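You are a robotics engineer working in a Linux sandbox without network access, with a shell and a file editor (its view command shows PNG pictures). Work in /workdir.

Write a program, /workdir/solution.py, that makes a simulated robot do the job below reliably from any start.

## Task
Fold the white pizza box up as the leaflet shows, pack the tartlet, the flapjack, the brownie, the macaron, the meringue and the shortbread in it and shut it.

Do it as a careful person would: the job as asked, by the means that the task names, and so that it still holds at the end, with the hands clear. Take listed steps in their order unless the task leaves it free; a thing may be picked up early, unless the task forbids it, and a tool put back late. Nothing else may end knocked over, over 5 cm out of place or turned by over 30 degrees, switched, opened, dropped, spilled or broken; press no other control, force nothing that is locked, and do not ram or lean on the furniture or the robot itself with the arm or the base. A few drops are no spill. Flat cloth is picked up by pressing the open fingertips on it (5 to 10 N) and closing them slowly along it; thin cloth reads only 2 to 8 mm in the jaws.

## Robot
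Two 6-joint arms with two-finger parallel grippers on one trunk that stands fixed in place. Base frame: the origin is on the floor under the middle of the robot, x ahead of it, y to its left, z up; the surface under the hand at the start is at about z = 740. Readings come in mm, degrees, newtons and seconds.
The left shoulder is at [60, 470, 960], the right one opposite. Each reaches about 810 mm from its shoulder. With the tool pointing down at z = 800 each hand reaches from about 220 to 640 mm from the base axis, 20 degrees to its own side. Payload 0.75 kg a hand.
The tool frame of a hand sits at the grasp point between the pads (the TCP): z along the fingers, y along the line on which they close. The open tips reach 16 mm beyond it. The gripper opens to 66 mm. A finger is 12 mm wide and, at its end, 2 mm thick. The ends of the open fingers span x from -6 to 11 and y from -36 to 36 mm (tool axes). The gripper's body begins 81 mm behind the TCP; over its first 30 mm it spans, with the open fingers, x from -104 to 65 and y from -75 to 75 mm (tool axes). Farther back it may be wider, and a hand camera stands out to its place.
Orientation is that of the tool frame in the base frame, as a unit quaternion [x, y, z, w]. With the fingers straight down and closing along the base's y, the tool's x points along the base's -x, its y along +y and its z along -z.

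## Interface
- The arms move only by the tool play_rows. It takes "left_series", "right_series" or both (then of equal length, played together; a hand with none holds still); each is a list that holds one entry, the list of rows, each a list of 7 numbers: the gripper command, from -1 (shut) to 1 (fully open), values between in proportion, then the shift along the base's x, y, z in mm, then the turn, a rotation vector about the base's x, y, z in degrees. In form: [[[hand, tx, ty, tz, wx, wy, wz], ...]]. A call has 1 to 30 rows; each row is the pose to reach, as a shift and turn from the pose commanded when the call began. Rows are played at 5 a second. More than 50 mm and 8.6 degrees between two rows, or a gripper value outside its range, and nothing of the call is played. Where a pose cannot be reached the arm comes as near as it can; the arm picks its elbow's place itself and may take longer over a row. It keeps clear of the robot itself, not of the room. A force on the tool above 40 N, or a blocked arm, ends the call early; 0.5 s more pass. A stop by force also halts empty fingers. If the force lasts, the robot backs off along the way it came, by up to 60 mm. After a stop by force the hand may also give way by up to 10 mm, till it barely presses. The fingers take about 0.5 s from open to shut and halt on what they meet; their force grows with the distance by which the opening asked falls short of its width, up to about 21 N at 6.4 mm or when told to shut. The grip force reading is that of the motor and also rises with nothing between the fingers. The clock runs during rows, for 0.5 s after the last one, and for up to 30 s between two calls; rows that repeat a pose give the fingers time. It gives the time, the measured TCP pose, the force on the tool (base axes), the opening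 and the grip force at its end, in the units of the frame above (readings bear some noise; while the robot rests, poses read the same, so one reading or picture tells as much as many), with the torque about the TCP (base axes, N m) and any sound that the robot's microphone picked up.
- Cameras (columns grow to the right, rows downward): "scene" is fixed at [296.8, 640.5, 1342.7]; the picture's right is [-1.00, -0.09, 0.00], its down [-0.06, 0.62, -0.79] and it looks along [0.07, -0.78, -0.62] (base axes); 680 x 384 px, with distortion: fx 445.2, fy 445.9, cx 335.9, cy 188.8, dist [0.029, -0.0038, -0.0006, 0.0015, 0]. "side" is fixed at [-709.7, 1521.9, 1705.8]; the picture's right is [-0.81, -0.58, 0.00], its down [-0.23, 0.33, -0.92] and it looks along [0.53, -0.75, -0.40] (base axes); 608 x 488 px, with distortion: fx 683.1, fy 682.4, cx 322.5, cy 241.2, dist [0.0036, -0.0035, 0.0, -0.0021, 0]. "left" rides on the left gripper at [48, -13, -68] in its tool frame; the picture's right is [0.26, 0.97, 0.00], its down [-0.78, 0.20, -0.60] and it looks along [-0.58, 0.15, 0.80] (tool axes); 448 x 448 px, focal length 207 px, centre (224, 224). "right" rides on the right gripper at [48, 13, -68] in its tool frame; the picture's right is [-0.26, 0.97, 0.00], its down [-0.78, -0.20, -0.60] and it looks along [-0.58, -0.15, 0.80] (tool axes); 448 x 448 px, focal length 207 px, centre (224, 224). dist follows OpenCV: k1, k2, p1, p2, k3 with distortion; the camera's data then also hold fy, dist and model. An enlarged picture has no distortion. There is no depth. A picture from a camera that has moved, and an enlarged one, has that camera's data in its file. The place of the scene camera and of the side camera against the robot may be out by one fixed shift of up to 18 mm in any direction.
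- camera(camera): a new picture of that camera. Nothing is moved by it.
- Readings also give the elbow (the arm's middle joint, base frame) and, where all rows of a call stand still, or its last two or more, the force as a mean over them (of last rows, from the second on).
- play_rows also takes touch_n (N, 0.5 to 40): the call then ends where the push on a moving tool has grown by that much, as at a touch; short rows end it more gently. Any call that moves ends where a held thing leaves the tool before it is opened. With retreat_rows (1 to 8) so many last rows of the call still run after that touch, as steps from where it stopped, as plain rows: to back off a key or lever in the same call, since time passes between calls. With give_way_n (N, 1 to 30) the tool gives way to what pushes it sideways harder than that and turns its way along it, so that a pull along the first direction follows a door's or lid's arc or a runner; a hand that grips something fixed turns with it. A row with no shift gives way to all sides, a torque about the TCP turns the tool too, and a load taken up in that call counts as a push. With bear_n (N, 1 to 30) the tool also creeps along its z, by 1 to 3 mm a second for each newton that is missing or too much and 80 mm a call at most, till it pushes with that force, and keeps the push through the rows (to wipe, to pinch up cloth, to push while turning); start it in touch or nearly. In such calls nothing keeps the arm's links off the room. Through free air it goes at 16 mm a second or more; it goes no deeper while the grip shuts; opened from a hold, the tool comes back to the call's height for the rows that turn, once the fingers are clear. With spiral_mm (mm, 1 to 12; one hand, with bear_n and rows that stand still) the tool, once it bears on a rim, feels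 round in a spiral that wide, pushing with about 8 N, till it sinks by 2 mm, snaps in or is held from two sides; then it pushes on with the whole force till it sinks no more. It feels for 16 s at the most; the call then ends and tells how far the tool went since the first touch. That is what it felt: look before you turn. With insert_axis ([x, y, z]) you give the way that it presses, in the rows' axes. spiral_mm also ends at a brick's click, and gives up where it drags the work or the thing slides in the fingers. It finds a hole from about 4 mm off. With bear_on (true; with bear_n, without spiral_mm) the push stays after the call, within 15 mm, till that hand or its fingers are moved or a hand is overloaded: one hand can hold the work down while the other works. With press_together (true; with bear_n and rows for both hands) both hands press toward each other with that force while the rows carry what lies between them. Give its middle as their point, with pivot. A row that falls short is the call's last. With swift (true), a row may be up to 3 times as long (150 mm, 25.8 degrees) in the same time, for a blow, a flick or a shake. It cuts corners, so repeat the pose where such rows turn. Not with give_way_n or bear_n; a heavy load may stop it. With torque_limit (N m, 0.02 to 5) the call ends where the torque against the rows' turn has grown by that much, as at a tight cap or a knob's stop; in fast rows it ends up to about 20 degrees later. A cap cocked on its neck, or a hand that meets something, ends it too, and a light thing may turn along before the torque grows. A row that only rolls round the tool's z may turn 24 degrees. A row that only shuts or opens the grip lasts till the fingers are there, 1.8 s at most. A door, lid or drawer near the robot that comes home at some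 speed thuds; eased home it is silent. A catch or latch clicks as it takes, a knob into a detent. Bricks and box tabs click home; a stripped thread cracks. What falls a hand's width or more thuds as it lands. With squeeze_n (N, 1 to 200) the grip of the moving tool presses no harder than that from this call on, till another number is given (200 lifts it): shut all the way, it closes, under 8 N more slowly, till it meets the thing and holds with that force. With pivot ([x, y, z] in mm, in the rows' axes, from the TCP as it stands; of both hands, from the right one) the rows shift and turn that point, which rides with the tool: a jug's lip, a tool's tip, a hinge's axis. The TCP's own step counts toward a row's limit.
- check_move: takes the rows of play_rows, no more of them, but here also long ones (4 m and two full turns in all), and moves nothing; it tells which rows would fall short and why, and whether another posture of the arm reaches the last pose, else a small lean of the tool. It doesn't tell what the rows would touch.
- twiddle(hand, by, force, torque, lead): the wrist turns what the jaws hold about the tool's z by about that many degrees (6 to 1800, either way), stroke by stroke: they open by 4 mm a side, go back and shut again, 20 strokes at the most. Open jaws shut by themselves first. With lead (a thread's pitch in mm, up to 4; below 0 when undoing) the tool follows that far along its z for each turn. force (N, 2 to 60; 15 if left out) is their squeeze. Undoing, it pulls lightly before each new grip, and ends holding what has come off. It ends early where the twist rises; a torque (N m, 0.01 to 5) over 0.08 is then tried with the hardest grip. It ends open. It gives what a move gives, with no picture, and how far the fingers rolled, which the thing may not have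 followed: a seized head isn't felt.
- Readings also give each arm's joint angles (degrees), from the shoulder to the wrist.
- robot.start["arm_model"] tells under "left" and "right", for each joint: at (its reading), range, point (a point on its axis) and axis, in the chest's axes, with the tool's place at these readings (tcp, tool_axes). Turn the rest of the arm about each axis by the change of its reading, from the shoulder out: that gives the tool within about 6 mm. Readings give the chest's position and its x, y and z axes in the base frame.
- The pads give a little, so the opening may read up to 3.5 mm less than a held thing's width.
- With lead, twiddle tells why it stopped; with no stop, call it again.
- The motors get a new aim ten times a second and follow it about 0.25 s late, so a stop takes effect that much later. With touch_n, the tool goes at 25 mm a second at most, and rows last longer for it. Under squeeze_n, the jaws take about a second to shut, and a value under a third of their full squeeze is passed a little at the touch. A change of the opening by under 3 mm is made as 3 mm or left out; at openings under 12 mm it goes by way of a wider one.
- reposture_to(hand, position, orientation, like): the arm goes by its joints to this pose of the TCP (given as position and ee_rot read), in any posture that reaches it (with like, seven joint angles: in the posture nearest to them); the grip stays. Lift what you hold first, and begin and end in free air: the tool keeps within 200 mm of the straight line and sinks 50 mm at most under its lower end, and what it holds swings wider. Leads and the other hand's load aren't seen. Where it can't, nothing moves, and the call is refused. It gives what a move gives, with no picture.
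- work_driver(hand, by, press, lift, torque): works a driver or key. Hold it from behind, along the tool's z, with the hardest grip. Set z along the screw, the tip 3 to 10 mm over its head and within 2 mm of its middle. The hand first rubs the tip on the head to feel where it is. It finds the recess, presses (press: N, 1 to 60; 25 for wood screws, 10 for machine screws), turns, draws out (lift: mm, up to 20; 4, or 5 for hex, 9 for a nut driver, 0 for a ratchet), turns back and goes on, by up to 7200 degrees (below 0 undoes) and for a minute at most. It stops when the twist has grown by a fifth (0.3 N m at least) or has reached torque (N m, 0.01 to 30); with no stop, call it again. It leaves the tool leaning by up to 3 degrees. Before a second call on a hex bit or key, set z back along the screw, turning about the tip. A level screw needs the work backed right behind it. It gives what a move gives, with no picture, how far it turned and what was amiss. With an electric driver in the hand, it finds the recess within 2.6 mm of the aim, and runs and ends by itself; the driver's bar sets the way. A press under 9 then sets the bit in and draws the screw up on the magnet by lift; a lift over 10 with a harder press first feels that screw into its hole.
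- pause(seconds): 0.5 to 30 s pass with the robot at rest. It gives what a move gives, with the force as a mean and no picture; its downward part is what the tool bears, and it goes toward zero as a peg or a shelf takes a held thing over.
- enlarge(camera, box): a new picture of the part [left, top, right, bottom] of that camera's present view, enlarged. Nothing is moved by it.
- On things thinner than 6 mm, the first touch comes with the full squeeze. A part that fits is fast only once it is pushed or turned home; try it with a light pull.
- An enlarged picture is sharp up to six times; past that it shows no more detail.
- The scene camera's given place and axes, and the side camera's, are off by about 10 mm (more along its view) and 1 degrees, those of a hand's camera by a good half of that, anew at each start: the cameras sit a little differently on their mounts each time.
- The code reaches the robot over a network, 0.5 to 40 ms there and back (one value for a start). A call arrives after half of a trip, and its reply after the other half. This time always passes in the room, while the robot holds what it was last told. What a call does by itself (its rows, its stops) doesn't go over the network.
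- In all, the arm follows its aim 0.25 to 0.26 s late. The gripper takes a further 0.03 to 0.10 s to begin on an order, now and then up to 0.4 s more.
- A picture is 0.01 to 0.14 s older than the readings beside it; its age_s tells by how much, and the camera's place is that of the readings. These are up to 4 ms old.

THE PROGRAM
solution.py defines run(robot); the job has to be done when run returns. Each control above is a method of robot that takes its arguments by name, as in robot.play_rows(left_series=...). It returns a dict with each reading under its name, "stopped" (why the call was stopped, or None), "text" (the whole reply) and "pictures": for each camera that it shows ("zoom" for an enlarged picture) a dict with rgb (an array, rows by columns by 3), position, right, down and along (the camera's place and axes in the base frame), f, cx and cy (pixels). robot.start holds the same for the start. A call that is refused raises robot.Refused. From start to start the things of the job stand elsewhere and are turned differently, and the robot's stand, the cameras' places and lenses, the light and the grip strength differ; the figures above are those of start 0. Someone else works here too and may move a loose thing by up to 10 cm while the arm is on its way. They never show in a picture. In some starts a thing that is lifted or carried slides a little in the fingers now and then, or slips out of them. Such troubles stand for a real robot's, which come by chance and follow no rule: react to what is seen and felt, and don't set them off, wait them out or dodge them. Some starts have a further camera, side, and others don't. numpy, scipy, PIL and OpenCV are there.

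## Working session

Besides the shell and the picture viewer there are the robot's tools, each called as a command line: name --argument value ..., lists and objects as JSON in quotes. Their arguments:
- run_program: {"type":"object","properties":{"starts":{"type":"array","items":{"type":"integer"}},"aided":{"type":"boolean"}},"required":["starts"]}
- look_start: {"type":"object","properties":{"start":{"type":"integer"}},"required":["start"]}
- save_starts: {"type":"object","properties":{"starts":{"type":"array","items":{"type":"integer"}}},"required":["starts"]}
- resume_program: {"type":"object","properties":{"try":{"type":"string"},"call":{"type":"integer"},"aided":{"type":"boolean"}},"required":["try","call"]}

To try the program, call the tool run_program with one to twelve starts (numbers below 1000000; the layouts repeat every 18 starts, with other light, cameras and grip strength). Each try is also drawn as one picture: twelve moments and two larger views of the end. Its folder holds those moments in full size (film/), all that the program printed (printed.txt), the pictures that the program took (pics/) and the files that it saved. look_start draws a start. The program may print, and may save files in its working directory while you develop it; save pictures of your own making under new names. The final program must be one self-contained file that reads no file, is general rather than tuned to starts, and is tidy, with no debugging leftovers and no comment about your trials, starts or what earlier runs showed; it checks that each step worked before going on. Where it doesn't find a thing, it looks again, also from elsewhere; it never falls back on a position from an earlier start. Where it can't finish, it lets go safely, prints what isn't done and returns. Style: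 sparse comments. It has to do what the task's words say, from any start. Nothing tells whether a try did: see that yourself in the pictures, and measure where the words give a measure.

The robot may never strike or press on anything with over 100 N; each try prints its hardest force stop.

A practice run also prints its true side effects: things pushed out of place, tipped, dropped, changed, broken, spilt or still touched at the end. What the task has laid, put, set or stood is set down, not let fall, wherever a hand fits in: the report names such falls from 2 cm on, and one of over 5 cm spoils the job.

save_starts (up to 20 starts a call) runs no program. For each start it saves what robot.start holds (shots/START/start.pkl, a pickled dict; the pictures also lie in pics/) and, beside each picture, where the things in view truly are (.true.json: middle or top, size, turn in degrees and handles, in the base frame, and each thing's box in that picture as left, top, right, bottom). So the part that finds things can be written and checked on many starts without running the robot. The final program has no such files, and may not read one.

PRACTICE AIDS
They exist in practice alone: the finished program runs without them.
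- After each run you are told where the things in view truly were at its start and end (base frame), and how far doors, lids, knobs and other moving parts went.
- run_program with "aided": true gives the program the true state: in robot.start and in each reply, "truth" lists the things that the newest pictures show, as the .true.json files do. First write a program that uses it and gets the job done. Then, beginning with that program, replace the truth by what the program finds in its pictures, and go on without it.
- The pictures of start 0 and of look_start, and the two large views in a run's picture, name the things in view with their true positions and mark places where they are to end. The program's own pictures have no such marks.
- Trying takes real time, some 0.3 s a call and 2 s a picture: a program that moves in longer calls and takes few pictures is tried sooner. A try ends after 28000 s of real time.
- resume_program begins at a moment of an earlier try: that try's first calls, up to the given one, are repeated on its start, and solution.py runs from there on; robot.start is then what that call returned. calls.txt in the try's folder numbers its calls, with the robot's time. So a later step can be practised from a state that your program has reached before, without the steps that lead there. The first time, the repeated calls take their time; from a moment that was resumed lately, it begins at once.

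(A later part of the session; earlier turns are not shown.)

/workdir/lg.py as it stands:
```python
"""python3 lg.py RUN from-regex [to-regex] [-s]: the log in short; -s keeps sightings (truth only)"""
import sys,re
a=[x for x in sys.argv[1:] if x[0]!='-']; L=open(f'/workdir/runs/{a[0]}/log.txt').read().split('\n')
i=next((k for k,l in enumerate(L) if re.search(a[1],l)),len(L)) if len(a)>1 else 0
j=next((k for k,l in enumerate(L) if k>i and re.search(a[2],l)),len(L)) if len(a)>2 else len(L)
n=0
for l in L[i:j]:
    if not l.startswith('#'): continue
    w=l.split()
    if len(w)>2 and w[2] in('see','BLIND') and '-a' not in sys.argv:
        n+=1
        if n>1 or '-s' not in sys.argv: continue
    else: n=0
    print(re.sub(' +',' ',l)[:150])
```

run_program --starts '[13,72,74,75,76,79,80,82,86,88]' --aided true

```text
start 13: the program ran to its end; ended at 1569 s after 1081 calls; force stops 0; side effects: none; picture: runs/091_start13/film.png
truly, at the start (base frame, mm): white pizza box middle [361.0, -262.0, 741.0], turned 168.0 degrees; tartlet middle [532.0, 112.0, 753.0], turned 102.0 degrees; white pizza box inside top [360.0, -264.0, 743.0], turned 168.0 degrees; flapjack middle [520.0, 193.0, 753.0], turned -174.0 degrees; brownie middle [447.0, 100.0, 754.0], turned 93.0 degrees; macaron middle [435.0, 181.0, 754.0], turned 105.0 degrees; meringue middle [362.0, 87.0, 754.0], turned -169.0 degrees; shortbread middle [350.0, 168.0, 752.0], turned -176.0 degrees; white pizza box front wall middle [388.0, -134.0, 741.0], turned to -0.0 degrees (shut 90.0, open 0.0); white pizza box wall top middle [394.0, -107.0, 741.0], turned to 0.0 degrees (shut 90.0, open 0.0); small baking tray middle [441.0, 140.0, 744.0], turned 98.0 degrees; white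 pizza box inner wall middle [399.0, -81.0, 741.0], turned to 0.0 degrees (shut 90.0, open 0.0); white pizza box right front ear middle [266.0, -106.0, 741.0], turned to -0.0 degrees (shut 90.0, open 0.0); white pizza box left front ear middle [511.0, -159.0, 741.0], turned to -0.0 degrees (shut 90.0, open 0.0); white pizza box right side middle [238.0, -236.0, 741.0], turned to 0.0 degrees (shut 90.0, open 0.0); white pizza box left side middle [484.0, -288.0, 741.0], turned to 0.0 degrees (shut 90.0, open 0.0)
truly, at the end (base frame, mm): white pizza box middle [324.0, -96.0, 741.0], turned -180.0 degrees; tartlet middle [367.0, -110.0, 752.0], turned 73.0 degrees; white pizza box inside top [324.0, -98.0, 743.0], turned -180.0 degrees; flapjack middle [301.0, -142.0, 752.0], turned 91.0 degrees; brownie middle [277.0, -32.0, 753.0], turned 90.0 degrees; macaron middle [363.0, -27.0, 753.0], turned 60.0 degrees; meringue middle [273.0, -76.0, 753.0], turned 131.0 degrees; shortbread middle [322.0, -68.0, 751.0], turned 90.0 degrees; small baking tray middle [441.0, 140.0, 744.0], turned 98.0 degrees; white pizza box wall top middle [323.0, 8.0, 791.0], turned to 72.0 degrees (shut 90.0, open 0.0); white pizza box back wall middle [324.0, -203.0, 766.0], turned to 88.3 degrees (shut 90.0, open 0.0); white pizza box right back ear middle [249.0, -199.0, 766.0], turned to 89.5 degrees (shut 90.0, open 0.0); white pizza box front wall middle [323.0, 11.0, 766.0], turned to 89.7 degrees (shut 90.0, open 0.0); white pizza box left back ear middle [399.0, -199.0, 766.0], turned to 89.5 degrees (shut 90.0, open 0.0); white pizza box inner wall middle [323.0, 4.0, 768.0], turned to 106.8 degrees (shut 90.0, open 0.0); white pizza box right front ear middle [251.0, 7.0, 766.0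], turned to 89.6 degrees (shut 90.0, open 0.0)
truly, parts that move: white pizza box front wall turns from 90 (shut) to 0 (open) degrees: -0 at the start, -0 to 92.4 on the way, 89.7 at the end; white pizza box wall top turns from 90 (shut) to 0 (open) degrees: 0 at the start, 0 to 79.9 on the way, 72 at the end; white pizza box inner wall turns from 90 (shut) to 0 (open) degrees: 0 at the start, -1.6 to 119.8 on the way, 106.8 at the end; white pizza box right front ear turns from 90 (shut) to 0 (open) degrees: -0 at the start, -29.8 to 142.1 on the way, 89.6 at the end; white pizza box left front ear turns from 90 (shut) to 0 (open) degrees: -0 at the start, -14.7 to 141.2 on the way, 89.6 at the end; white pizza box right side turns from 90 (shut) to 0 (open) degrees: 0 at the start, 0 to 147.5 on the way, 88.4 at the end; white pizza box left side turns from 90 (shut) to 0 (open) degrees: 0 at the start, 0 to 143 on the way, 89.3 at the end; white pizza box back wall turns from 90 (shut) to 0 (open) degrees: -0 at the start, -0.3 to 90.5 on the way, 88.3 at the end
#1081 end {'front': 89.7, 'rim': 72.0, 'inner': 106.8, 'nfea': 89.6, 'ffea': 89.6, 'nwa': 88.4, 'fwa': 89.3, 'back': 88.3, 'nbea': 89.5, 'lid': 92.8, 'fbea': 89.5, 'nwi': 95.7, 'fwi': 97.3, 'flap': 87.2}

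start 72: the program ran to its end; ended at 1073 s after 804 calls; force stops 0; side effects: none; picture: runs/091_start72/film.png
truly, at the start (base frame, mm): white pizza box middle [452.0, -228.0, 741.0], turned -175.0 degrees; tartlet middle [434.0, 248.0, 753.0], turned -114.0 degrees; white pizza box inside top [452.0, -230.0, 743.0], turned -175.0 degrees; flapjack middle [395.0, 176.0, 753.0], turned -30.0 degrees; brownie middle [510.0, 208.0, 754.0], turned -123.0 degrees; macaron middle [471.0, 135.0, 754.0], turned -111.0 degrees; meringue middle [586.0, 167.0, 754.0], turned -25.0 degrees; shortbread middle [547.0, 95.0, 752.0], turned -32.0 degrees; white pizza box right front ear middle [315.0, -108.0, 741.0], turned to -0.0 degrees (shut 90.0, open 0.0); white pizza box front wall middle [440.0, -98.0, 741.0], turned to -0.0 degrees (shut 90.0, open 0.0); white pizza box wall top middle [437.0, -70.0, 741.0], turned to 0.0 degrees (shut 90.0, open 0.0); white pizza box inner wall middle [435.0, -44.0, 741.0], turned to 0.0 degrees (shut 90.0, open 0.0); white pizza box right side middle [327.0, -240.0, 741.0], turned to 0.0 degrees (shut 90.0, open 0.0); white pizza box left front ear middle [564.0, -84.0, 741.0], turned to -0.0 degrees (shut 90.0, open 0.0); small baking tray middle [490.0, 171.0, 744.0], turned -118.0 degrees; white pizza box left side middle [577.0, -216.0, 741.0], turned to 0.0 degrees (shut 90.0, open 0.0)
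truly, at the end (base frame, mm): white pizza box middle [363.0, -121.0, 742.0], turned 161.0 degrees; tartlet middle [434.0, 248.0, 753.0], turned -114.0 degrees; white pizza box inside top [362.0, -123.0, 743.0], turned 161.0 degrees; flapjack middle [395.0, 176.0, 753.0], turned -30.0 degrees; brownie middle [510.0, 208.0, 754.0], turned -123.0 degrees; macaron middle [471.0, 135.0, 754.0], turned -111.0 degrees; meringue middle [586.0, 167.0, 754.0], turned -25.0 degrees; shortbread middle [547.0, 95.0, 752.0], turned -32.0 degrees; white pizza box wall top middle [396.0, -23.0, 790.0], turned to 79.9 degrees (shut 90.0, open 0.0); white pizza box front wall middle [397.0, -20.0, 766.0], turned to 89.5 degrees (shut 90.0, open 0.0); white pizza box inner wall middle [395.0, -26.0, 767.0], turned to 99.1 degrees (shut 90.0, open 0.0); white pizza box left front ear middle [465.0, -46.0, 766.0], turned to 89.6 degrees (shut 90.0, open 0.0); small baking tray middle [490.0, 171.0, 744.0], turned -118.0 degrees; white pizza box right side middle [266.0, -88.0, 766.0], turned to 88.8 degrees (shut 90.0, open 0.0); white pizza box left side middle [459.0, -153.0, 766.0], turned to 88.8 degrees (shut 90.0, open 0.0); white pizza box right back ear middle [257.0, -198.0, 766.0], turned to 82.2 degrees (shut 90.0, open 0.0)
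truly, parts that move: white pizza box right front ear turns from 90 (shut) to 0 (open) degrees: -0 at the start, -17.6 to 143.1 on the way, 89.6 at the end; white pizza box front wall turns from 90 (shut) to 0 (open) degrees: -0 at the start, -0 to 93.3 on the way, 89.5 at the end; white pizza box wall top turns from 90 (shut) to 0 (open) degrees: 0 at the start, -0.1 to 85.7 on the way, 79.9 at the end; white pizza box inner wall turns from 90 (shut) to 0 (open) degrees: 0 at the start, -0.1 to 110.2 on the way, 99.1 at the end; white pizza box right side turns from 90 (shut) to 0 (open) degrees: 0 at the start, 0 to 142.5 on the way, 88.8 at the end; white pizza box left front ear turns from 90 (shut) to 0 (open) degrees: -0 at the start, -15.9 to 139.4 on the way, 89.6 at the end; white pizza box left side turns from 90 (shut) to 0 (open) degrees: 0 at the start, 0 to 141.9 on the way, 88.8 at the end; white pizza box right back ear turns from 90 (shut) to 0 (open) degrees: 0 at the start, -17.6 to 143.2 on the way, 82.2 at the end
804 fold and latch the front wall py", line 2093, in fold_front
    Front(bench).fold()
    ~~~~~~~~~~~~~~~~~^^
  File "solution.py", line 1672, in fold
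    raise Failed('the front wall would not latch')
<run_path>.Failed: the front wall would not latch

start 74: the program ran to its end; ended at 1083 s after 778 calls; force stops 0; side effects: tb box on the floor; picture: runs/091_start74/film.png
truly, at the start (base frame, mm): white pizza box middle [505.0, -363.0, 741.0], turned 153.0 degrees; tartlet middle [656.0, 103.0, 753.0], turned 128.0 degrees; white pizza box inside top [504.0, -364.0, 743.0], turned 153.0 degrees; flapjack middle [610.0, 171.0, 753.0], turned -148.0 degrees; brownie middle [585.0, 54.0, 754.0], turned 119.0 degrees; macaron middle [539.0, 122.0, 754.0], turned 131.0 degrees; meringue middle [514.0, 6.0, 754.0], turned -143.0 degrees; shortbread middle [468.0, 74.0, 752.0], turned -150.0 degrees; white pizza box right front ear middle [452.0, -188.0, 741.0], turned to -0.0 degrees (shut 90.0, open 0.0); white pizza box right side middle [393.0, -306.0, 741.0], turned to 0.0 degrees (shut 90.0, open 0.0); white pizza box front wall middle [564.0, -246.0, 741.0], turned to -0.0 degrees (shut 90.0, open 0.0); white pizza box wall top middle [576.0, -221.0, 741.0], turned to 0.0 degrees (shut 90.0, open 0.0); white pizza box inner wall middle [588.0, -197.0, 741.0], turned to 0.0 degrees (shut 90.0, open 0.0); white pizza box right back ear middle [335.0, -423.0, 741.0], turned to 0.0 degrees (shut 90.0, open 0.0); small baking tray middle [562.0, 88.0, 744.0], turned 124.0 degrees; white pizza box back wall middle [447.0, -480.0, 741.0], turned to -0.0 degrees (shut 90.0, open 0.0)
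truly, at the end (base frame, mm): white pizza box middle [619.0, -294.0, 2.0], turned 68.0 degrees; tartlet middle [656.0, 103.0, 753.0], turned 127.0 degrees; flapjack middle [611.0, 172.0, 753.0], turned -149.0 degrees; brownie middle [584.0, 56.0, 754.0], turned 118.0 degrees; macaron middle [539.0, 125.0, 754.0], turned 130.0 degrees; meringue middle [513.0, 9.0, 754.0], turned -144.0 degrees; shortbread middle [467.0, 77.0, 752.0], turned -151.0 degrees; small baking tray middle [562.0, 90.0, 744.0], turned 123.0 degrees
truly, parts that move: white pizza box right front ear turns from 90 (shut) to 0 (open) degrees: -0 at the start, -23.1 to 147.6 on the way, 89.6 at the end; white pizza box right side turns from 90 (shut) to 0 (open) degrees: 0 at the start, 0 to 146.4 on the way, 89 at the end; white pizza box front wall turns from 90 (shut) to 0 (open) degrees: -0 at the start, -0 to 92.5 on the way, 89.6 at the end; white pizza box wall top turns from 90 (shut) to 0 (open) degrees: 0 at the start, -1.6 to 80.7 on the way, 74.7 at the end; white pizza box inner wall turns from 90 (shut) to 0 (open) degrees: 0 at the start, -1.4 to 119.6 on the way, 104.1 at the end; white pizza box right back ear turns from 90 (shut) to 0 (open) degrees: 0 at the start, -23.5 to 145.8 on the way, 83.5 at the end; white pizza box back wall turns from 90 (shut) to 0 (open) degrees: -0 at the start, -0.7 to 1.3 on the way, 0.1 at the end; white pizza box left front ear turns from 90 (shut) to 0 (open) degrees: -0 at the start, -26 to 142.6 on the way, 89.6 at the end
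778 fold and latch the front wall n fold
    bench.sight(self.hand, otherwise)
    ~~~~~~~~~~~^^^^^^^^^^^^^^^^^^^^^^
  File "solution.py", line 1216, in sight
    raise Failed('the box was lost from sight')
<run_path>.Failed: the box was lost from sight

start 75: the program ran to its end; ended at 1042 s after 762 calls; force stops 0; side effects: none; picture: runs/091_start75/film.png
truly, at the start (base frame, mm): white pizza box middle [457.0, -161.0, 741.0], turned 172.0 degrees; tartlet middle [670.0, 144.0, 753.0], turned 84.0 degrees; white pizza box inside top [457.0, -162.0, 743.0], turned 172.0 degrees; flapjack middle [684.0, 225.0, 753.0], turned 168.0 degrees; brownie middle [586.0, 159.0, 754.0], turned 75.0 degrees; macaron middle [599.0, 240.0, 754.0], turned 87.0 degrees; meringue middle [501.0, 173.0, 754.0], turned 173.0 degrees; shortbread middle [515.0, 254.0, 752.0], turned 166.0 degrees; white pizza box right front ear middle [351.0, -12.0, 741.0], turned to -0.0 degrees (shut 90.0, open 0.0); white pizza box right side middle [333.0, -143.0, 741.0], turned to 0.0 degrees (shut 90.0, open 0.0); white pizza box front wall middle [475.0, -31.0, 741.0], turned to -0.0 degrees (shut 90.0, open 0.0); white pizza box wall top middle [479.0, -4.0, 741.0], turned to 0.0 degrees (shut 90.0, open 0.0); white pizza box inner wall middle [483.0, 22.0, 741.0], turned to 0.0 degrees (shut 90.0, open 0.0); small baking tray middle [593.0, 199.0, 744.0], turned 80.0 degrees; white pizza box right back ear middle [315.0, -272.0, 741.0], turned to 0.0 degrees (shut 90.0, open 0.0); white pizza box left front ear middle [600.0, -47.0, 741.0], turned to -0.0 degrees (shut 90.0, open 0.0)
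truly, at the end (base frame, mm): white pizza box middle [365.0, -146.0, 742.0], turned 164.0 degrees; tartlet middle [670.0, 144.0, 753.0], turned 84.0 degrees; white pizza box inside top [364.0, -147.0, 743.0], turned 164.0 degrees; flapjack middle [684.0, 225.0, 753.0], turned 168.0 degrees; brownie middle [586.0, 159.0, 754.0], turned 75.0 degrees; macaron middle [599.0, 240.0, 754.0], turned 87.0 degrees; meringue middle [501.0, 173.0, 754.0], turned 173.0 degrees; shortbread middle [515.0, 254.0, 752.0], turned 166.0 degrees; white pizza box wall top middle [402.0, -19.0, 785.0], turned to 47.4 degrees (shut 90.0, open 0.0); white pizza box inner wall middle [395.0, -41.0, 795.0], turned to 59.6 degrees (shut 90.0, open 0.0); white pizza box front wall middle [398.0, -31.0, 762.0], turned to 56.2 degrees (shut 90.0, open 0.0); white pizza box right front ear middle [323.0, -24.0, 767.0], turned to 86.3 degrees (shut 90.0, open 0.0); white pizza box left front ear middle [467.0, -65.0, 768.0], turned to 84.3 degrees (shut 90.0, open 0.0); white pizza box right side middle [266.0, -117.0, 766.0], turned to 86.8 degrees (shut 90.0, open 0.0); white pizza box left side middle [465.0, -175.0, 766.0], turned to 83.9 degrees (shut 90.0, open 0.0); small baking tray middle [593.0, 199.0, 744.0], turned 80.0 degrees
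truly, parts that move: white pizza box right front ear turns from 90 (shut) to 0 (open) degrees: -0 at the start, -31.4 to 147.1 on the way, 86.3 at the end; white pizza box right side turns from 90 (shut) to 0 (open) degrees: 0 at the start, 0 to 149.3 on the way, 86.8 at the end; white pizza box front wall turns from 90 (shut) to 0 (open) degrees: -0 at the start, -0 to 99.2 on the way, 56.2 at the end; white pizza box wall top turns from 90 (shut) to 0 (open) degrees: 0 at the start, -0.1 to 95.2 on the way, 47.4 at the end; white pizza box inner wall turns from 90 (shut) to 0 (open) degrees: 0 at the start, -1.6 to 102.5 on the way, 59.6 at the end; white pizza box right back ear turns from 90 (shut) to 0 (open) degrees: 0 at the start, -32 to 144.6 on the way, 83.1 at the end; white pizza box left front ear turns from 90 (shut) to 0 (open) degrees: -0 at the start, -15.8 to 139.2 on the way, 84.3 at the end; white pizza box back wall turns from 90 (shut) to 0 (open) degrees: -0 at the start, -0.5 to 1.8 on the way, -0 at the end
762 fold and latch the front wall py", line 2093, in fold_front
    Front(bench).fold()
    ~~~~~~~~~~~~~~~~~^^
  File "solution.py", line 1672, in fold
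    raise Failed('the front wall would not latch')
<run_path>.Failed: the front wall would not latch

start 76: the program ran to its end; ended at 1189 s after 869 calls; force stops 0; side effects: none; picture: runs/091_start76/film.png
truly, at the start (base frame, mm): white pizza box middle [428.0, -202.0, 741.0], turned -169.0 degrees; tartlet middle [379.0, 247.0, 753.0], turned -175.0 degrees; white pizza box inside top [429.0, -204.0, 743.0], turned -169.0 degrees; flapjack middle [297.0, 246.0, 753.0], turned -91.0 degrees; brownie middle [379.0, 161.0, 754.0], turned 176.0 degrees; macaron middle [297.0, 160.0, 754.0], turned -172.0 degrees; meringue middle [380.0, 75.0, 754.0], turned -86.0 degrees; shortbread middle [298.0, 74.0, 752.0], turned -93.0 degrees; white pizza box front wall middle [404.0, -74.0, 741.0], turned to -0.0 degrees (shut 90.0, open 0.0); white pizza box right front ear middle [281.0, -95.0, 741.0], turned to -0.0 degrees (shut 90.0, open 0.0); white pizza box wall top middle [399.0, -47.0, 741.0], turned to 0.0 degrees (shut 90.0, open 0.0); white pizza box inner wall middle [394.0, -20.0, 741.0], turned to 0.0 degrees (shut 90.0, open 0.0); white pizza box right side middle [305.0, -225.0, 741.0], turned to 0.0 degrees (shut 90.0, open 0.0); small baking tray middle [338.0, 160.0, 744.0], turned -179.0 degrees; white pizza box left front ear middle [527.0, -49.0, 741.0], turned to -0.0 degrees (shut 90.0, open 0.0); white pizza box left side middle [552.0, -179.0, 741.0], turned to 0.0 degrees (shut 90.0, open 0.0)
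truly, at the end (base frame, mm): white pizza box middle [373.0, -135.0, 741.0], turned 173.0 degrees; tartlet middle [379.0, 247.0, 753.0], turned -175.0 degrees; white pizza box inside top [372.0, -137.0, 743.0], turned 173.0 degrees; flapjack middle [297.0, 246.0, 753.0], turned -91.0 degrees; brownie middle [379.0, 161.0, 754.0], turned 176.0 degrees; macaron middle [297.0, 160.0, 754.0], turned -172.0 degrees; meringue middle [380.0, 75.0, 754.0], turned -86.0 degrees; shortbread middle [298.0, 74.0, 752.0], turned -93.0 degrees; white pizza box wall top middle [385.0, -33.0, 791.0], turned to 73.3 degrees (shut 90.0, open 0.0); white pizza box front wall middle [385.0, -29.0, 766.0], turned to 89.7 degrees (shut 90.0, open 0.0); white pizza box inner wall middle [384.0, -36.0, 768.0], turned to 105.5 degrees (shut 90.0, open 0.0); white pizza box right front ear middle [312.0, -24.0, 766.0], turned to 89.6 degrees (shut 90.0, open 0.0); white pizza box left front ear middle [457.0, -41.0, 766.0], turned to 89.6 degrees (shut 90.0, open 0.0); small baking tray middle [338.0, 160.0, 744.0], turned -179.0 degrees; white pizza box right side middle [271.0, -124.0, 766.0], turned to 88.9 degrees (shut 90.0, open 0.0); white pizza box left side middle [474.0, -147.0, 766.0], turned to 89.2 degrees (shut 90.0, open 0.0)
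truly, parts that move: white pizza box front wall turns from 90 (shut) to 0 (open) degrees: -0 at the start, -0 to 91.6 on the way, 89.7 at the end; white pizza box right front ear turns from 90 (shut) to 0 (open) degrees: -0 at the start, -22.8 to 145.8 on the way, 89.6 at the end; white pizza box wall top turns from 90 (shut) to 0 (open) degrees: 0 at the start, -0.1 to 77.6 on the way, 73.3 at the end; white pizza box inner wall turns from 90 (shut) to 0 (open) degrees: 0 at the start, -1.6 to 125.4 on the way, 105.5 at the end; white pizza box right side turns from 90 (shut) to 0 (open) degrees: 0 at the start, 0 to 146.3 on the way, 88.9 at the end; white pizza box left front ear turns from 90 (shut) to 0 (open) degrees: -0 at the start, -27.2 to 143.3 on the way, 89.6 at the end; white pizza box left side turns from 90 (shut) to 0 (open) degrees: 0 at the start, 0 to 147.9 on the way, 89.2 at the end; white pizza box back wall turns from 90 (shut) to 0 (open) degrees: -0 at the start, -0.5 to 0.3 on the way, 0 at the end
869 fold and latch the front wall py", line 2093, in fold_front
    Front(bench).fold()
    ~~~~~~~~~~~~~~~~~^^
  File "solution.py", line 1672, in fold
    raise Failed('the front wall would not latch')
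<run_path>.Failed: the front wall would not latch

start 79: the program ran to its end; ended at 403 s after 321 calls; force stops 0; side effects: none; picture: runs/091_start79/film.png
truly, at the start (base frame, mm): white pizza box middle [376.0, -209.0, 741.0], turned -160.0 degrees; tartlet middle [419.0, 268.0, 753.0], turned -154.0 degrees; white pizza box inside top [377.0, -210.0, 743.0], turned -160.0 degrees; flapjack middle [343.0, 237.0, 753.0], turned -70.0 degrees; brownie middle [452.0, 189.0, 754.0], turned -163.0 degrees; macaron middle [376.0, 157.0, 754.0], turned -151.0 degrees; meringue middle [484.0, 109.0, 754.0], turned -65.0 degrees; shortbread middle [409.0, 78.0, 752.0], turned -72.0 degrees; white pizza box wall top middle [323.0, -60.0, 741.0], turned to -0.0 degrees (shut 90.0, open 0.0); white pizza box inner wall middle [314.0, -35.0, 741.0], turned to -0.0 degrees (shut 90.0, open 0.0); white pizza box front wall middle [332.0, -86.0, 741.0], turned to -0.0 degrees (shut 90.0, open 0.0); white pizza box right front ear middle [214.0, -126.0, 742.0], turned to -0.0 degrees (shut 90.0, open 0.0); small baking tray middle [414.0, 173.0, 744.0], turned -158.0 degrees; white pizza box left front ear middle [450.0, -42.0, 741.0], turned to 0.0 degrees (shut 90.0, open 0.0); white pizza box right side middle [258.0, -251.0, 741.0], turned to -0.0 degrees (shut 90.0, open 0.0); white pizza box left side middle [495.0, -166.0, 741.0], turned to 0.0 degrees (shut 90.0, open 0.0)
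truly, at the end (base frame, mm): white pizza box middle [359.0, -163.0, 742.0], turned -160.0 degrees; tartlet middle [422.0, 309.0, 753.0], turned -159.0 degrees; white pizza box inside top [359.0, -165.0, 743.0], turned -160.0 degrees; flapjack middle [344.0, 285.0, 753.0], turned -75.0 degrees; brownie middle [447.0, 226.0, 754.0], turned -168.0 degrees; macaron middle [369.0, 203.0, 754.0], turned -156.0 degrees; meringue middle [472.0, 144.0, 754.0], turned -70.0 degrees; shortbread middle [393.0, 120.0, 752.0], turned -77.0 degrees; white pizza box right side middle [241.0, -207.0, 742.0], turned to -0.0 degrees (shut 90.0, open 0.0); white pizza box front wall middle [313.0, -40.0, 742.0], turned to 0.0 degrees (shut 90.0, open 0.0); white pizza box back wall middle [404.0, -285.0, 742.0], turned to -0.0 degrees (shut 90.0, open 0.0); white pizza box left side middle [476.0, -119.0, 742.0], turned to 0.2 degrees (shut 90.0, open 0.0); white pizza box wall top middle [303.0, -15.0, 742.0], turned to 0.0 degrees (shut 90.0, open 0.0); white pizza box right front ear middle [195.0, -83.0, 742.0], turned to 0.0 degrees (shut 90.0, open 0.0); white pizza box right back ear middle [287.0, -329.0, 742.0], turned to 0.1 degrees (shut 90.0, open 0.0); white pizza box inner wall middle [294.0, 10.0, 742.0], turned to 0.0 degrees (shut 90.0, open 0.0)
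truly, parts that move: white pizza box wall top turns from 90 (shut) to 0 (open) degrees: -0 at the start, -0 to -0 on the way, 0 at the end; white pizza box inner wall turns from 90 (shut) to 0 (open) degrees: -0 at the start, -0 to -0 on the way, 0 at the end; white pizza box front wall turns from 90 (shut) to 0 (open) degrees: -0 at the start, -0 to -0 on the way, 0 at the end; white pizza box right front ear turns from 90 (shut) to 0 (open) degrees: -0 at the start, -0 to -0 on the way, 0 at the end; white pizza box left front ear turns from 90 (shut) to 0 (open) degrees: 0 at the start, 0 to 0.1 on the way, 0.1 at the end; white pizza box right side turns from 90 (shut) to 0 (open) degrees: -0 at the start, -0.1 to 0.1 on the way, -0 at the end; white pizza box left side turns from 90 (shut) to 0 (open) degrees: 0 at the start, 0 to 0.2 on the way, 0.2 at the end; white pizza box back wall turns from 90 (shut) to 0 (open) degrees: 0 at the start, 0 to 0 on the way, -0 at the end
321 raise the side walls d(needs_of(flaps) or wishes)
    ~~~~~~~~~^^^^^^^^^^^^^^^^^^^^^^^^^^^
  File "solution.py", line 1459, in fold
    raise Failed(f'the {name} would not stay folded')
<run_path>.Failed: the near wall would not stay folded

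start 80: the program ran to its end; ended at 1096 s after 808 calls; force stops 0; side effects: none; picture: runs/091_start80/film.png
truly, at the start (base frame, mm): white pizza box middle [348.0, -148.0, 741.0], turned 179.0 degrees; tartlet middle [622.0, 291.0, 753.0], turned 163.0 degrees; white pizza box inside top [348.0, -150.0, 743.0], turned 179.0 degrees; flapjack middle [546.0, 321.0, 753.0], turned -113.0 degrees; brownie middle [591.0, 211.0, 754.0], turned 154.0 degrees; macaron middle [514.0, 241.0, 754.0], turned 166.0 degrees; meringue middle [559.0, 131.0, 754.0], turned -108.0 degrees; shortbread middle [483.0, 161.0, 752.0], turned -115.0 degrees; white pizza box front wall middle [350.0, -17.0, 741.0], turned to -0.0 degrees (shut 90.0, open 0.0); white pizza box wall top middle [351.0, 10.0, 741.0], turned to 0.0 degrees (shut 90.0, open 0.0); white pizza box inner wall middle [351.0, 37.0, 741.0], turned to 0.0 degrees (shut 90.0, open 0.0); white pizza box right front ear middle [225.0, -14.0, 741.0], turned to -0.0 degrees (shut 90.0, open 0.0); white pizza box left front ear middle [476.0, -17.0, 741.0], turned to -0.0 degrees (shut 90.0, open 0.0); white pizza box right side middle [223.0, -146.0, 741.0], turned to 0.0 degrees (shut 90.0, open 0.0); white pizza box left side middle [474.0, -150.0, 741.0], turned to 0.0 degrees (shut 90.0, open 0.0); small baking tray middle [552.0, 226.0, 744.0], turned 159.0 degrees
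truly, at the end (base frame, mm): white pizza box middle [347.0, -127.0, 742.0], turned 160.0 degrees; tartlet middle [622.0, 291.0, 753.0], turned 163.0 degrees; white pizza box inside top [347.0, -128.0, 743.0], turned 160.0 degrees; flapjack middle [546.0, 321.0, 753.0], turned -113.0 degrees; brownie middle [591.0, 211.0, 754.0], turned 154.0 degrees; macaron middle [514.0, 241.0, 754.0], turned 166.0 degrees; meringue middle [559.0, 131.0, 754.0], turned -108.0 degrees; shortbread middle [483.0, 161.0, 752.0], turned -115.0 degrees; white pizza box wall top middle [383.0, -30.0, 790.0], turned to 76.1 degrees (shut 90.0, open 0.0); white pizza box front wall middle [384.0, -26.0, 766.0], turned to 89.6 degrees (shut 90.0, open 0.0); white pizza box inner wall middle [382.0, -33.0, 768.0], turned to 102.8 degrees (shut 90.0, open 0.0); white pizza box right front ear middle [315.0, -5.0, 766.0], turned to 89.6 degrees (shut 90.0, open 0.0); white pizza box left front ear middle [451.0, -55.0, 766.0], turned to 89.6 degrees (shut 90.0, open 0.0); white pizza box right side middle [252.0, -91.0, 766.0], turned to 88.9 degrees (shut 90.0, open 0.0); white pizza box left side middle [443.0, -162.0, 766.0], turned to 88.6 degrees (shut 90.0, open 0.0); small baking tray middle [552.0, 226.0, 744.0], turned 159.0 degrees
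truly, parts that move: white pizza box front wall turns from 90 (shut) to 0 (open) degrees: -0 at the start, -0 to 91.6 on the way, 89.6 at the end; white pizza box wall top turns from 90 (shut) to 0 (open) degrees: 0 at the start, -0.1 to 84.9 on the way, 76.1 at the end; white pizza box inner wall turns from 90 (shut) to 0 (open) degrees: 0 at the start, 0 to 111.1 on the way, 102.8 at the end; white pizza box right front ear turns from 90 (shut) to 0 (open) degrees: -0 at the start, -48.1 to 140.4 on the way, 89.6 at the end; white pizza box left front ear turns from 90 (shut) to 0 (open) degrees: -0 at the start, -16.1 to 141.9 on the way, 89.6 at the end; white pizza box right side turns from 90 (shut) to 0 (open) degrees: 0 at the start, 0 to 152.4 on the way, 88.9 at the end; white pizza box left side turns from 90 (shut) to 0 (open) degrees: 0 at the start, 0 to 143.4 on the way, 88.6 at the end; white pizza box back wall turns from 90 (shut) to 0 (open) degrees: -0 at the start, -0.4 to 2.2 on the way, -0 at the end
808 fold and latch the front wall py", line 2093, in fold_front
    Front(bench).fold()
    ~~~~~~~~~~~~~~~~~^^
  File "solution.py", line 1672, in fold
    raise Failed('the front wall would not latch')
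<run_path>.Failed: the front wall would not latch

start 82: the program ran to its end; ended at 1384 s after 983 calls; force stops 2, the hardest at 40 N; side effects: none; picture: runs/091_start82/film.png
truly, at the start (base frame, mm): white pizza box middle [267.0, -233.0, 741.0], turned 173.0 degrees; tartlet middle [441.0, -21.0, 753.0], turned 27.0 degrees; white pizza box inside top [267.0, -234.0, 743.0], turned 173.0 degrees; flapjack middle [516.0, 12.0, 753.0], turned 111.0 degrees; brownie middle [407.0, 58.0, 754.0], turned 18.0 degrees; macaron middle [483.0, 91.0, 754.0], turned 30.0 degrees; meringue middle [374.0, 138.0, 754.0], turned 116.0 degrees; shortbread middle [449.0, 170.0, 752.0], turned 109.0 degrees; white pizza box front wall middle [283.0, -103.0, 741.0], turned to -0.0 degrees (shut 90.0, open 0.0); white pizza box left front ear middle [408.0, -117.0, 741.0], turned to -0.0 degrees (shut 90.0, open 0.0); white pizza box wall top middle [287.0, -76.0, 741.0], turned to 0.0 degrees (shut 90.0, open 0.0); white pizza box inner wall middle [290.0, -49.0, 741.0], turned to 0.0 degrees (shut 90.0, open 0.0); white pizza box left side middle [392.0, -249.0, 741.0], turned to 0.0 degrees (shut 90.0, open 0.0); white pizza box right front ear middle [159.0, -85.0, 741.0], turned to -0.0 degrees (shut 90.0, open 0.0); white pizza box back wall middle [250.0, -362.0, 741.0], turned to -0.0 degrees (shut 90.0, open 0.0); white pizza box left back ear middle [375.0, -378.0, 741.0], turned to 0.0 degrees (shut 90.0, open 0.0)
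truly, at the end (base frame, mm): white pizza box middle [338.0, -164.0, 741.0], turned 158.0 degrees; tartlet middle [431.0, 6.0, 753.0], turned 22.0 degrees; white pizza box inside top [337.0, -165.0, 743.0], turned 158.0 degrees; flapjack middle [508.0, 31.0, 753.0], turned 106.0 degrees; brownie middle [404.0, 87.0, 754.0], turned 13.0 degrees; macaron middle [482.0, 113.0, 754.0], turned 25.0 degrees; meringue middle [377.0, 169.0, 754.0], turned 111.0 degrees; shortbread middle [455.0, 195.0, 752.0], turned 104.0 degrees; white pizza box wall top middle [376.0, -68.0, 790.0], turned to 79.4 degrees (shut 90.0, open 0.0); white pizza box front wall middle [377.0, -64.0, 766.0], turned to 89.5 degrees (shut 90.0, open 0.0); white pizza box inner wall middle [374.0, -71.0, 767.0], turned to 99.6 degrees (shut 90.0, open 0.0); white pizza box left front ear middle [443.0, -94.0, 766.0], turned to 89.6 degrees (shut 90.0, open 0.0); small baking tray middle [443.0, 101.0, 744.0], turned 18.0 degrees; white pizza box right side middle [243.0, -126.0, 766.0], turned to 88.8 degrees (shut 90.0, open 0.0); white pizza box left side middle [432.0, -201.0, 766.0], turned to 89.1 degrees (shut 90.0, open 0.0); white pizza box right back ear middle [228.0, -236.0, 766.0], turned to 80.4 degrees (shut 90.0, open 0.0)
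truly, parts that move: white pizza box front wall turns from 90 (shut) to 0 (open) degrees: -0 at the start, -0 to 92.2 on the way, 89.5 at the end; white pizza box left front ear turns from 90 (shut) to 0 (open) degrees: -0 at the start, -24.6 to 141.7 on the way, 89.6 at the end; white pizza box wall top turns from 90 (shut) to 0 (open) degrees: 0 at the start, -0.1 to 89.8 on the way, 79.4 at the end; white pizza box inner wall turns from 90 (shut) to 0 (open) degrees: 0 at the start, -1.6 to 109.9 on the way, 99.6 at the end; white pizza box left side turns from 90 (shut) to 0 (open) degrees: 0 at the start, 0 to 146.8 on the way, 89.1 at the end; white pizza box right front ear turns from 90 (shut) to 0 (open) degrees: -0 at the start, -11.8 to 153.3 on the way, 87.5 at the end; white pizza box back wall turns from 90 (shut) to 0 (open) degrees: -0 at the start, -0.4 to 3 on the way, -0 at the end; white pizza box left back ear turns from 90 (shut) to 0 (open) degrees: 0 at the start, -25 to 138.6 on the way, 81.2 at the end
983 fold and latch the front wall py", line 2093, in fold_front
    Front(bench).fold()
    ~~~~~~~~~~~~~~~~~^^
  File "solution.py", line 1672, in fold
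    raise Failed('the front wall would not latch')
<run_path>.Failed: the front wall would not latch

start 86: the program ran to its end; ended at 1046 s after 768 calls; force stops 0; side effects: none; picture: runs/091_start86/film.png
truly, at the start (base frame, mm): white pizza box middle [384.0, -169.0, 741.0], turned -176.0 degrees; tartlet middle [348.0, 98.0, 753.0], turned 14.0 degrees; white pizza box inside top [384.0, -171.0, 743.0], turned -176.0 degrees; flapjack middle [429.0, 112.0, 753.0], turned 98.0 degrees; brownie middle [333.0, 183.0, 754.0], turned 5.0 degrees; macaron middle [414.0, 197.0, 754.0], turned 17.0 degrees; meringue middle [319.0, 267.0, 754.0], turned 103.0 degrees; shortbread middle [399.0, 281.0, 752.0], turned 96.0 degrees; small baking tray middle [374.0, 190.0, 744.0], turned 10.0 degrees; white pizza box right front ear middle [250.0, -45.0, 741.0], turned to -0.0 degrees (shut 90.0, open 0.0); white pizza box front wall middle [376.0, -39.0, 741.0], turned to -0.0 degrees (shut 90.0, open 0.0); white pizza box wall top middle [374.0, -11.0, 741.0], turned to 0.0 degrees (shut 90.0, open 0.0); white pizza box inner wall middle [372.0, 15.0, 741.0], turned to 0.0 degrees (shut 90.0, open 0.0); white pizza box right side middle [259.0, -177.0, 741.0], turned to 0.0 degrees (shut 90.0, open 0.0); white pizza box left front ear middle [501.0, -29.0, 741.0], turned to -0.0 degrees (shut 90.0, open 0.0); white pizza box left side middle [509.0, -161.0, 741.0], turned to 0.0 degrees (shut 90.0, open 0.0)
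truly, at the end (base frame, mm): white pizza box middle [345.0, -159.0, 741.0], turned 162.0 degrees; tartlet middle [348.0, 98.0, 753.0], turned 14.0 degrees; white pizza box inside top [345.0, -160.0, 743.0], turned 162.0 degrees; flapjack middle [429.0, 112.0, 753.0], turned 98.0 degrees; brownie middle [333.0, 183.0, 754.0], turned 5.0 degrees; macaron middle [414.0, 197.0, 754.0], turned 17.0 degrees; meringue middle [319.0, 267.0, 754.0], turned 103.0 degrees; shortbread middle [399.0, 281.0, 752.0], turned 96.0 degrees; white pizza box wall top middle [377.0, -60.0, 790.0], turned to 86.0 degrees (shut 90.0, open 0.0); white pizza box front wall middle [378.0, -57.0, 766.0], turned to 89.4 degrees (shut 90.0, open 0.0); white pizza box inner wall middle [376.0, -64.0, 766.0], turned to 93.1 degrees (shut 90.0, open 0.0); white pizza box right front ear middle [308.0, -38.0, 766.0], turned to 89.6 degrees (shut 90.0, open 0.0); white pizza box left front ear middle [446.0, -82.0, 766.0], turned to 89.6 degrees (shut 90.0, open 0.0); small baking tray middle [374.0, 190.0, 744.0], turned 10.0 degrees; white pizza box right side middle [248.0, -128.0, 766.0], turned to 89.0 degrees (shut 90.0, open 0.0); white pizza box left side middle [443.0, -190.0, 766.0], turned to 89.0 degrees (shut 90.0, open 0.0)
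truly, parts that move: white pizza box right front ear turns from 90 (shut) to 0 (open) degrees: -0 at the start, -52.1 to 141.8 on the way, 89.6 at the end; white pizza box front wall turns from 90 (shut) to 0 (open) degrees: -0 at the start, -0 to 91.2 on the way, 89.4 at the end; white pizza box wall top turns from 90 (shut) to 0 (open) degrees: 0 at the start, -0.1 to 97.5 on the way, 86 at the end; white pizza box inner wall turns from 90 (shut) to 0 (open) degrees: 0 at the start, 0 to 109.2 on the way, 93.1 at the end; white pizza box right side turns from 90 (shut) to 0 (open) degrees: 0 at the start, 0 to 153.1 on the way, 89 at the end; white pizza box left front ear turns from 90 (shut) to 0 (open) degrees: -0 at the start, -20.6 to 140.7 on the way, 89.6 at the end; white pizza box left side turns from 90 (shut) to 0 (open) degrees: 0 at the start, 0 to 145.4 on the way, 89 at the end; white pizza box back wall turns from 90 (shut) to 0 (open) degrees: -0 at the start, -0.1 to 1.5 on the way, -0 at the end
768 fold and latch the front wall py", line 2093, in fold_front
    Front(bench).fold()
    ~~~~~~~~~~~~~~~~~^^
  File "solution.py", line 1672, in fold
    raise Failed('the front wall would not latch')
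<run_path>.Failed: the front wall would not latch

start 88: the program ran to its end; ended at 1555 s after 1055 calls; force stops 2, the hardest at 45 N; side effects: none; picture: runs/091_start88/film.png
truly, at the start (base frame, mm): white pizza box middle [380.0, -226.0, 741.0], turned -178.0 degrees; tartlet middle [435.0, 226.0, 753.0], turned 172.0 degrees; white pizza box inside top [380.0, -228.0, 743.0], turned -178.0 degrees; flapjack middle [355.0, 242.0, 753.0], turned -104.0 degrees; brownie middle [417.0, 141.0, 754.0], turned 163.0 degrees; macaron middle [337.0, 158.0, 754.0], turned 175.0 degrees; meringue middle [400.0, 57.0, 754.0], turned -99.0 degrees; shortbread middle [319.0, 74.0, 752.0], turned -106.0 degrees; small baking tray middle [377.0, 150.0, 744.0], turned 168.0 degrees; white pizza box right front ear middle [249.0, -99.0, 741.0], turned to -0.0 degrees (shut 90.0, open 0.0); white pizza box front wall middle [375.0, -95.0, 741.0], turned to -0.0 degrees (shut 90.0, open 0.0); white pizza box wall top middle [374.0, -68.0, 741.0], turned to 0.0 degrees (shut 90.0, open 0.0); white pizza box inner wall middle [373.0, -41.0, 741.0], turned to 0.0 degrees (shut 90.0, open 0.0); white pizza box right side middle [254.0, -231.0, 741.0], turned to 0.0 degrees (shut 90.0, open 0.0); white pizza box left front ear middle [500.0, -89.0, 741.0], turned to -0.0 degrees (shut 90.0, open 0.0); white pizza box left side middle [505.0, -221.0, 741.0], turned to 0.0 degrees (shut 90.0, open 0.0)
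truly, at the end (base frame, mm): white pizza box middle [324.0, -136.0, 741.0], turned 172.0 degrees; tartlet middle [366.0, -149.0, 752.0], turned 118.0 degrees; white pizza box inside top [324.0, -138.0, 743.0], turned 172.0 degrees; flapjack middle [296.0, -171.0, 752.0], turned -101.0 degrees; brownie middle [288.0, -70.0, 753.0], turned 81.0 degrees; macaron middle [374.0, -88.0, 753.0], turned 122.0 degrees; meringue middle [277.0, -115.0, 753.0], turned -169.0 degrees; shortbread middle [328.0, -112.0, 751.0], turned -99.0 degrees; small baking tray middle [377.0, 150.0, 744.0], turned 168.0 degrees; white pizza box back wall middle [309.0, -242.0, 766.0], turned to 87.8 degrees (shut 90.0, open 0.0); white pizza box left back ear middle [384.0, -249.0, 766.0], turned to 89.4 degrees (shut 90.0, open 0.0); box leaflet middle [648.0, -342.0, 873.0], turned -91.0 degrees; white pizza box lid middle [323.0, -143.0, 786.0], turned to 94.1 degrees (shut 90.0, open 0.0); white pizza box wall top middle [339.0, -33.0, 791.0], turned to 73.3 degrees (shut 90.0, open 0.0)
truly, parts that move: white pizza box right front ear turns from 90 (shut) to 0 (open) degrees: -0 at the start, -28.3 to 150.9 on the way, 89.6 at the end; white pizza box front wall turns from 90 (shut) to 0 (open) degrees: -0 at the start, -0 to 92.2 on the way, 89.7 at the end; white pizza box wall top turns from 90 (shut) to 0 (open) degrees: 0 at the start, -0.1 to 97.1 on the way, 73.3 at the end; white pizza box inner wall turns from 90 (shut) to 0 (open) degrees: 0 at the start, -1.5 to 109.9 on the way, 105.5 at the end; white pizza box right side turns from 90 (shut) to 0 (open) degrees: 0 at the start, 0 to 148.5 on the way, 88.6 at the end; white pizza box left front ear turns from 90 (shut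) to 0 (open) degrees: -0 at the start, -20.1 to 141.8 on the way, 89.6 at the end; white pizza box left side turns from 90 (shut) to 0 (open) degrees: 0 at the start, 0 to 145.2 on the way, 88.5 at the end; white pizza box back wall turns from 90 (shut) to 0 (open) degrees: -0 at the start, -0.3 to 90.5 on the way, 87.8 at the end
#1055 end {'nfea': 89.6, 'front': 89.7, 'rim': 73.3, 'inner': 105.5, 'nwa': 88.6, 'ffea': 89.6, 'fwa': 88.5, 'back': 87.8, 'nbea': 89.4, 'fbea': 89.4, 'lid': 94.1, 'nwi': 92.3, 'fwi': 97.3, 'flap': 85.8}
```

```bash
cd /workdir; pkill -f "seq 1 150"; tail -12 mon.txt; for s in 72 86; do echo == $s; python3 lg.py 091_start$s "latch the front" -a | cut -c1-125 | head -34; done
```

```text
14:47
Mem:            3984         379        3616          13         223        3604
  RSS     TIME %CPU CMD
15316 00:02:10  0.3 /process_api --firecracker-init --addr 0.0.0.0:2024 --max-ws-buffer-size 32768 -
14:48
Mem:            3984         358        3650          13         198        3625
  RSS     TIME %CPU CMD
15316 00:02:10  0.3 /process_api --firecracker-init --addr 0.0.0.0:2024 --max-ws-buffer-size 32768 -
== 72
#462 647s == fold and latch the front wall 14:19
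#468 653s see l 406 -192 182 d0 0.87/171 nwa 90(80)
#480 666s meet_edge 11 -98.9 lev -1.2
#486 678s meet_edge 8 -86.7 lev -0.4
#490 685s lift 
#496 691s see l 407 -193 182 d2 0.87/149* nwa 82(80) nfea 86(85) fwa 77(76) ffea 82(81) front 35(34) rim 5(8) inner 2(1)?
#496 691s MOVE [ 407. -193. 182.] -> [ 370. -120. 162.] grip [103. -55. 30.]
#509 711s see l 372 -118 162 d3 0.87/147 rim 3(8) inner -0(1)
#531 739s roll_over (array([12.4, 7.7]), array([-2.9, -1.9]))
#545 755s see l 371 -112 163 d6 0.82/163* nwa 92(84)? nfea 86(85)? fwa 82(83) ffea 86(82)? front 60(52) inner 53(58)?
#564 778s roll_over (array([18. , 11.6]), array([-9.4, -2.9]))
#578 794s see l 374 -117 162 d5 0.68/170* nwa 86(84) nfea 86(85)? fwa 83(83) ffea 86(82)? front 52(52) rim 38(46) inner 67(59
#597 818s roll_over (array([11.5, 9. ]), array([-2.6, -2.2]))
#611 834s see l 372 -119 163 d2 0.69/159* nwa 86(84) nfea 86(85)? fwa 83(83) ffea 86(82)? front 54(52) rim 38(46) inner 69(63
#624 854s STOP stopped in row 2 (left hand): the held thing left the tool; the commanded pose is now the 
#637 867s see l 373 -126 163 d8 0.71/155* nwa 85(84) nfea 86(85)? fwa 84(83) ffea 86(82)? front 52(52) rim 38(46) inner 70(63
#653 888s STOP stopped in row 2 (left hand): the held thing left the tool; the commanded pose is now the 
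#666 901s see l 373 -134 163 d8 0.78/140* nwa 85(84) nfea 86(85)? fwa 84(83) ffea 86(82)? front 52(52) rim 38(46) inner 70(63
#682 922s STOP stopped in row 2 (left hand): the held thing left the tool; the commanded pose is now the 
#695 936s see l 372 -143 163 d9 0.74/149* nwa 85(84) nfea 86(85)? fwa 84(83) ffea 86(82)? front 52(52) rim 38(46) inner 70(63
#710 957s STOP stopped in row 2 (left hand): the held thing left the tool; the commanded pose is now the 
#723 970s see l 369 -150 164 d7 0.73/147* nwa 85(84) nfea 86(85)? fwa 84(84) ffea 86(82)? front 52(52) rim 38(46) inner 70(63
#741 994s STOP stopped in row 1 (left hand): the held thing left the tool; the commanded pose is now the 
#754 1007s see l 369 -158 164 d8 0.72/160* nwa 86(84) nfea 85(84)? fwa 84(83) ffea 86(82)? front 52(52) rim 42(46)? inner 66(
#754 1007s MOVE [ 369. -158. 164.] -> [ 370. -120. 162.] grip [103. -55. 30.]
#767 1027s see l 371 -124 161 d4 0.70/177* nfea 85(85)? ffea 86(82)? rim 41(46) inner 68(63)?
#786 1051s roll_over (array([9.1, 7.3]), array([-1.5, -0.4]))
#796 1063s ['heard: click, click']
#800 1068s latch True
#804 1073s see l 369 -126 161 d3 0.74/129* nwa 90(89)? nfea 85(90)? fwa 89(89) ffea 90(90)? front 73(90) rim 37(80)? inner 69
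#804 1073s EXC Traceback (most recent call last):
== 86
#391 572s == fold and latch the front wall 14:16
#392 574s MOVE [ 390. -224. 178.] -> [ 320. -210. 168.] grip [-103. 0. 30.]
#403 590s see l 327 -211 168 d7 0.88/181* nwa 88(84)
#415 604s meet_edge 11 -98.3 lev -1.0
#421 615s meet_edge 8 -87.6 lev -0.2
#425 622s lift 
#431 628s see l 327 -212 168 d1 0.89/146* nwa 86(84) nfea 84(82) fwa 83(82) ffea 82(82) front 35(34) rim 5(13) inner 8(1)?
#431 628s MOVE [ 327. -212. 168.] -> [ 360. -140. 162.] grip [-103. 0. 30.]
#443 647s see l 363 -144 162 d5 0.86/144 rim 4(13) inner 6(1)
#464 672s roll_over (array([20.1, 11.8]), array([-10.8, -6.9]))
#478 688s see l 364 -146 162 d2 0.78/168* nwa 88(89)? nfea 85(86)? fwa 85(85) ffea 86(83)? fbea 75(80)? front 54(50) rim 46(5
#497 712s roll_over (array([20.9, 13.5]), array([-12. , -6.4]))
#511 729s see l 363 -146 162 d2 0.82/165* nwa 92(89)? nfea 86(86)? fwa 84(85) ffea 86(83)? fbea 75(80)? front 58(50) rim 41(5
#530 754s STOP stopped in row 1 (left hand): the held thing left the tool; the commanded pose is now the 
#543 767s see l 364 -153 162 d7 0.69/134* nwa 87(90) nfea 86(90)? fwa 88(89) ffea 86(90)? fbea 75(80) front 71(90) rim 38(70)
#562 793s STOP stopped in row 1 (left hand): the held thing left the tool; the commanded pose is now the 
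#575 806s see l 364 -152 162 d1 0.71/139* nwa 86(89) nfea 84(90) nbea 89(85)? fwa 89(88) ffea 83(90)? front 73(90) rim 38(70)
#594 832s roll_over (array([9.1, 9. ]), array([0.2, 0.5]))
#604 844s ['heard: click, click']
#608 849s latch True
#612 854s see l 364 -154 162 d2 0.73/133* nwa 89(89) nfea 90(90)? nbea 89(85) fwa 89(89) ffea 90(90)? front 71(90) rim 38(80)
#631 878s roll_over (array([ 8.7, 10.2]), array([2.6, 0.6]))
#647 897s latch False
#651 901s see l 361 -154 163 d3 0.73/132* nwa 89(89) nfea 86(90)? nbea 89(85) fwa 89(89) ffea 86(90)? front 72(89) rim 38(82)
#670 926s roll_over (array([8.9, 9.4]), array([1.5, 2.3]))
#686 945s latch False
#690 949s see l 358 -155 163 d4 0.72/132* nwa 88(89) nfea 86(90)? nbea 88(85) fwa 89(89) ffea 86(90)? front 71(89) rim 38(85)
#709 974s roll_over (array([ 8.5, 10. ]), array([1.2, 2. ]))
#725 993s latch False
#729 997s see l 352 -158 163 d6 0.73/130* nwa 89(89) nfea 86(90)? nbea 88(85) fwa 88(89) ffea 86(90)? front 71(89) rim 38(85)
#748 1022s roll_over (array([8.8, 9.5]), array([0.9, 2.1]))
#764 1041s latch False
#768 1046s see l 347 -160 163 d6 0.73/133* nwa 89(89)? nfea 82(90)? nbea 88(85)? fwa 90(89) ffea 83(90) front 71(89) rim 38(8
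#768 1046s EXC Traceback (most recent call last):
```

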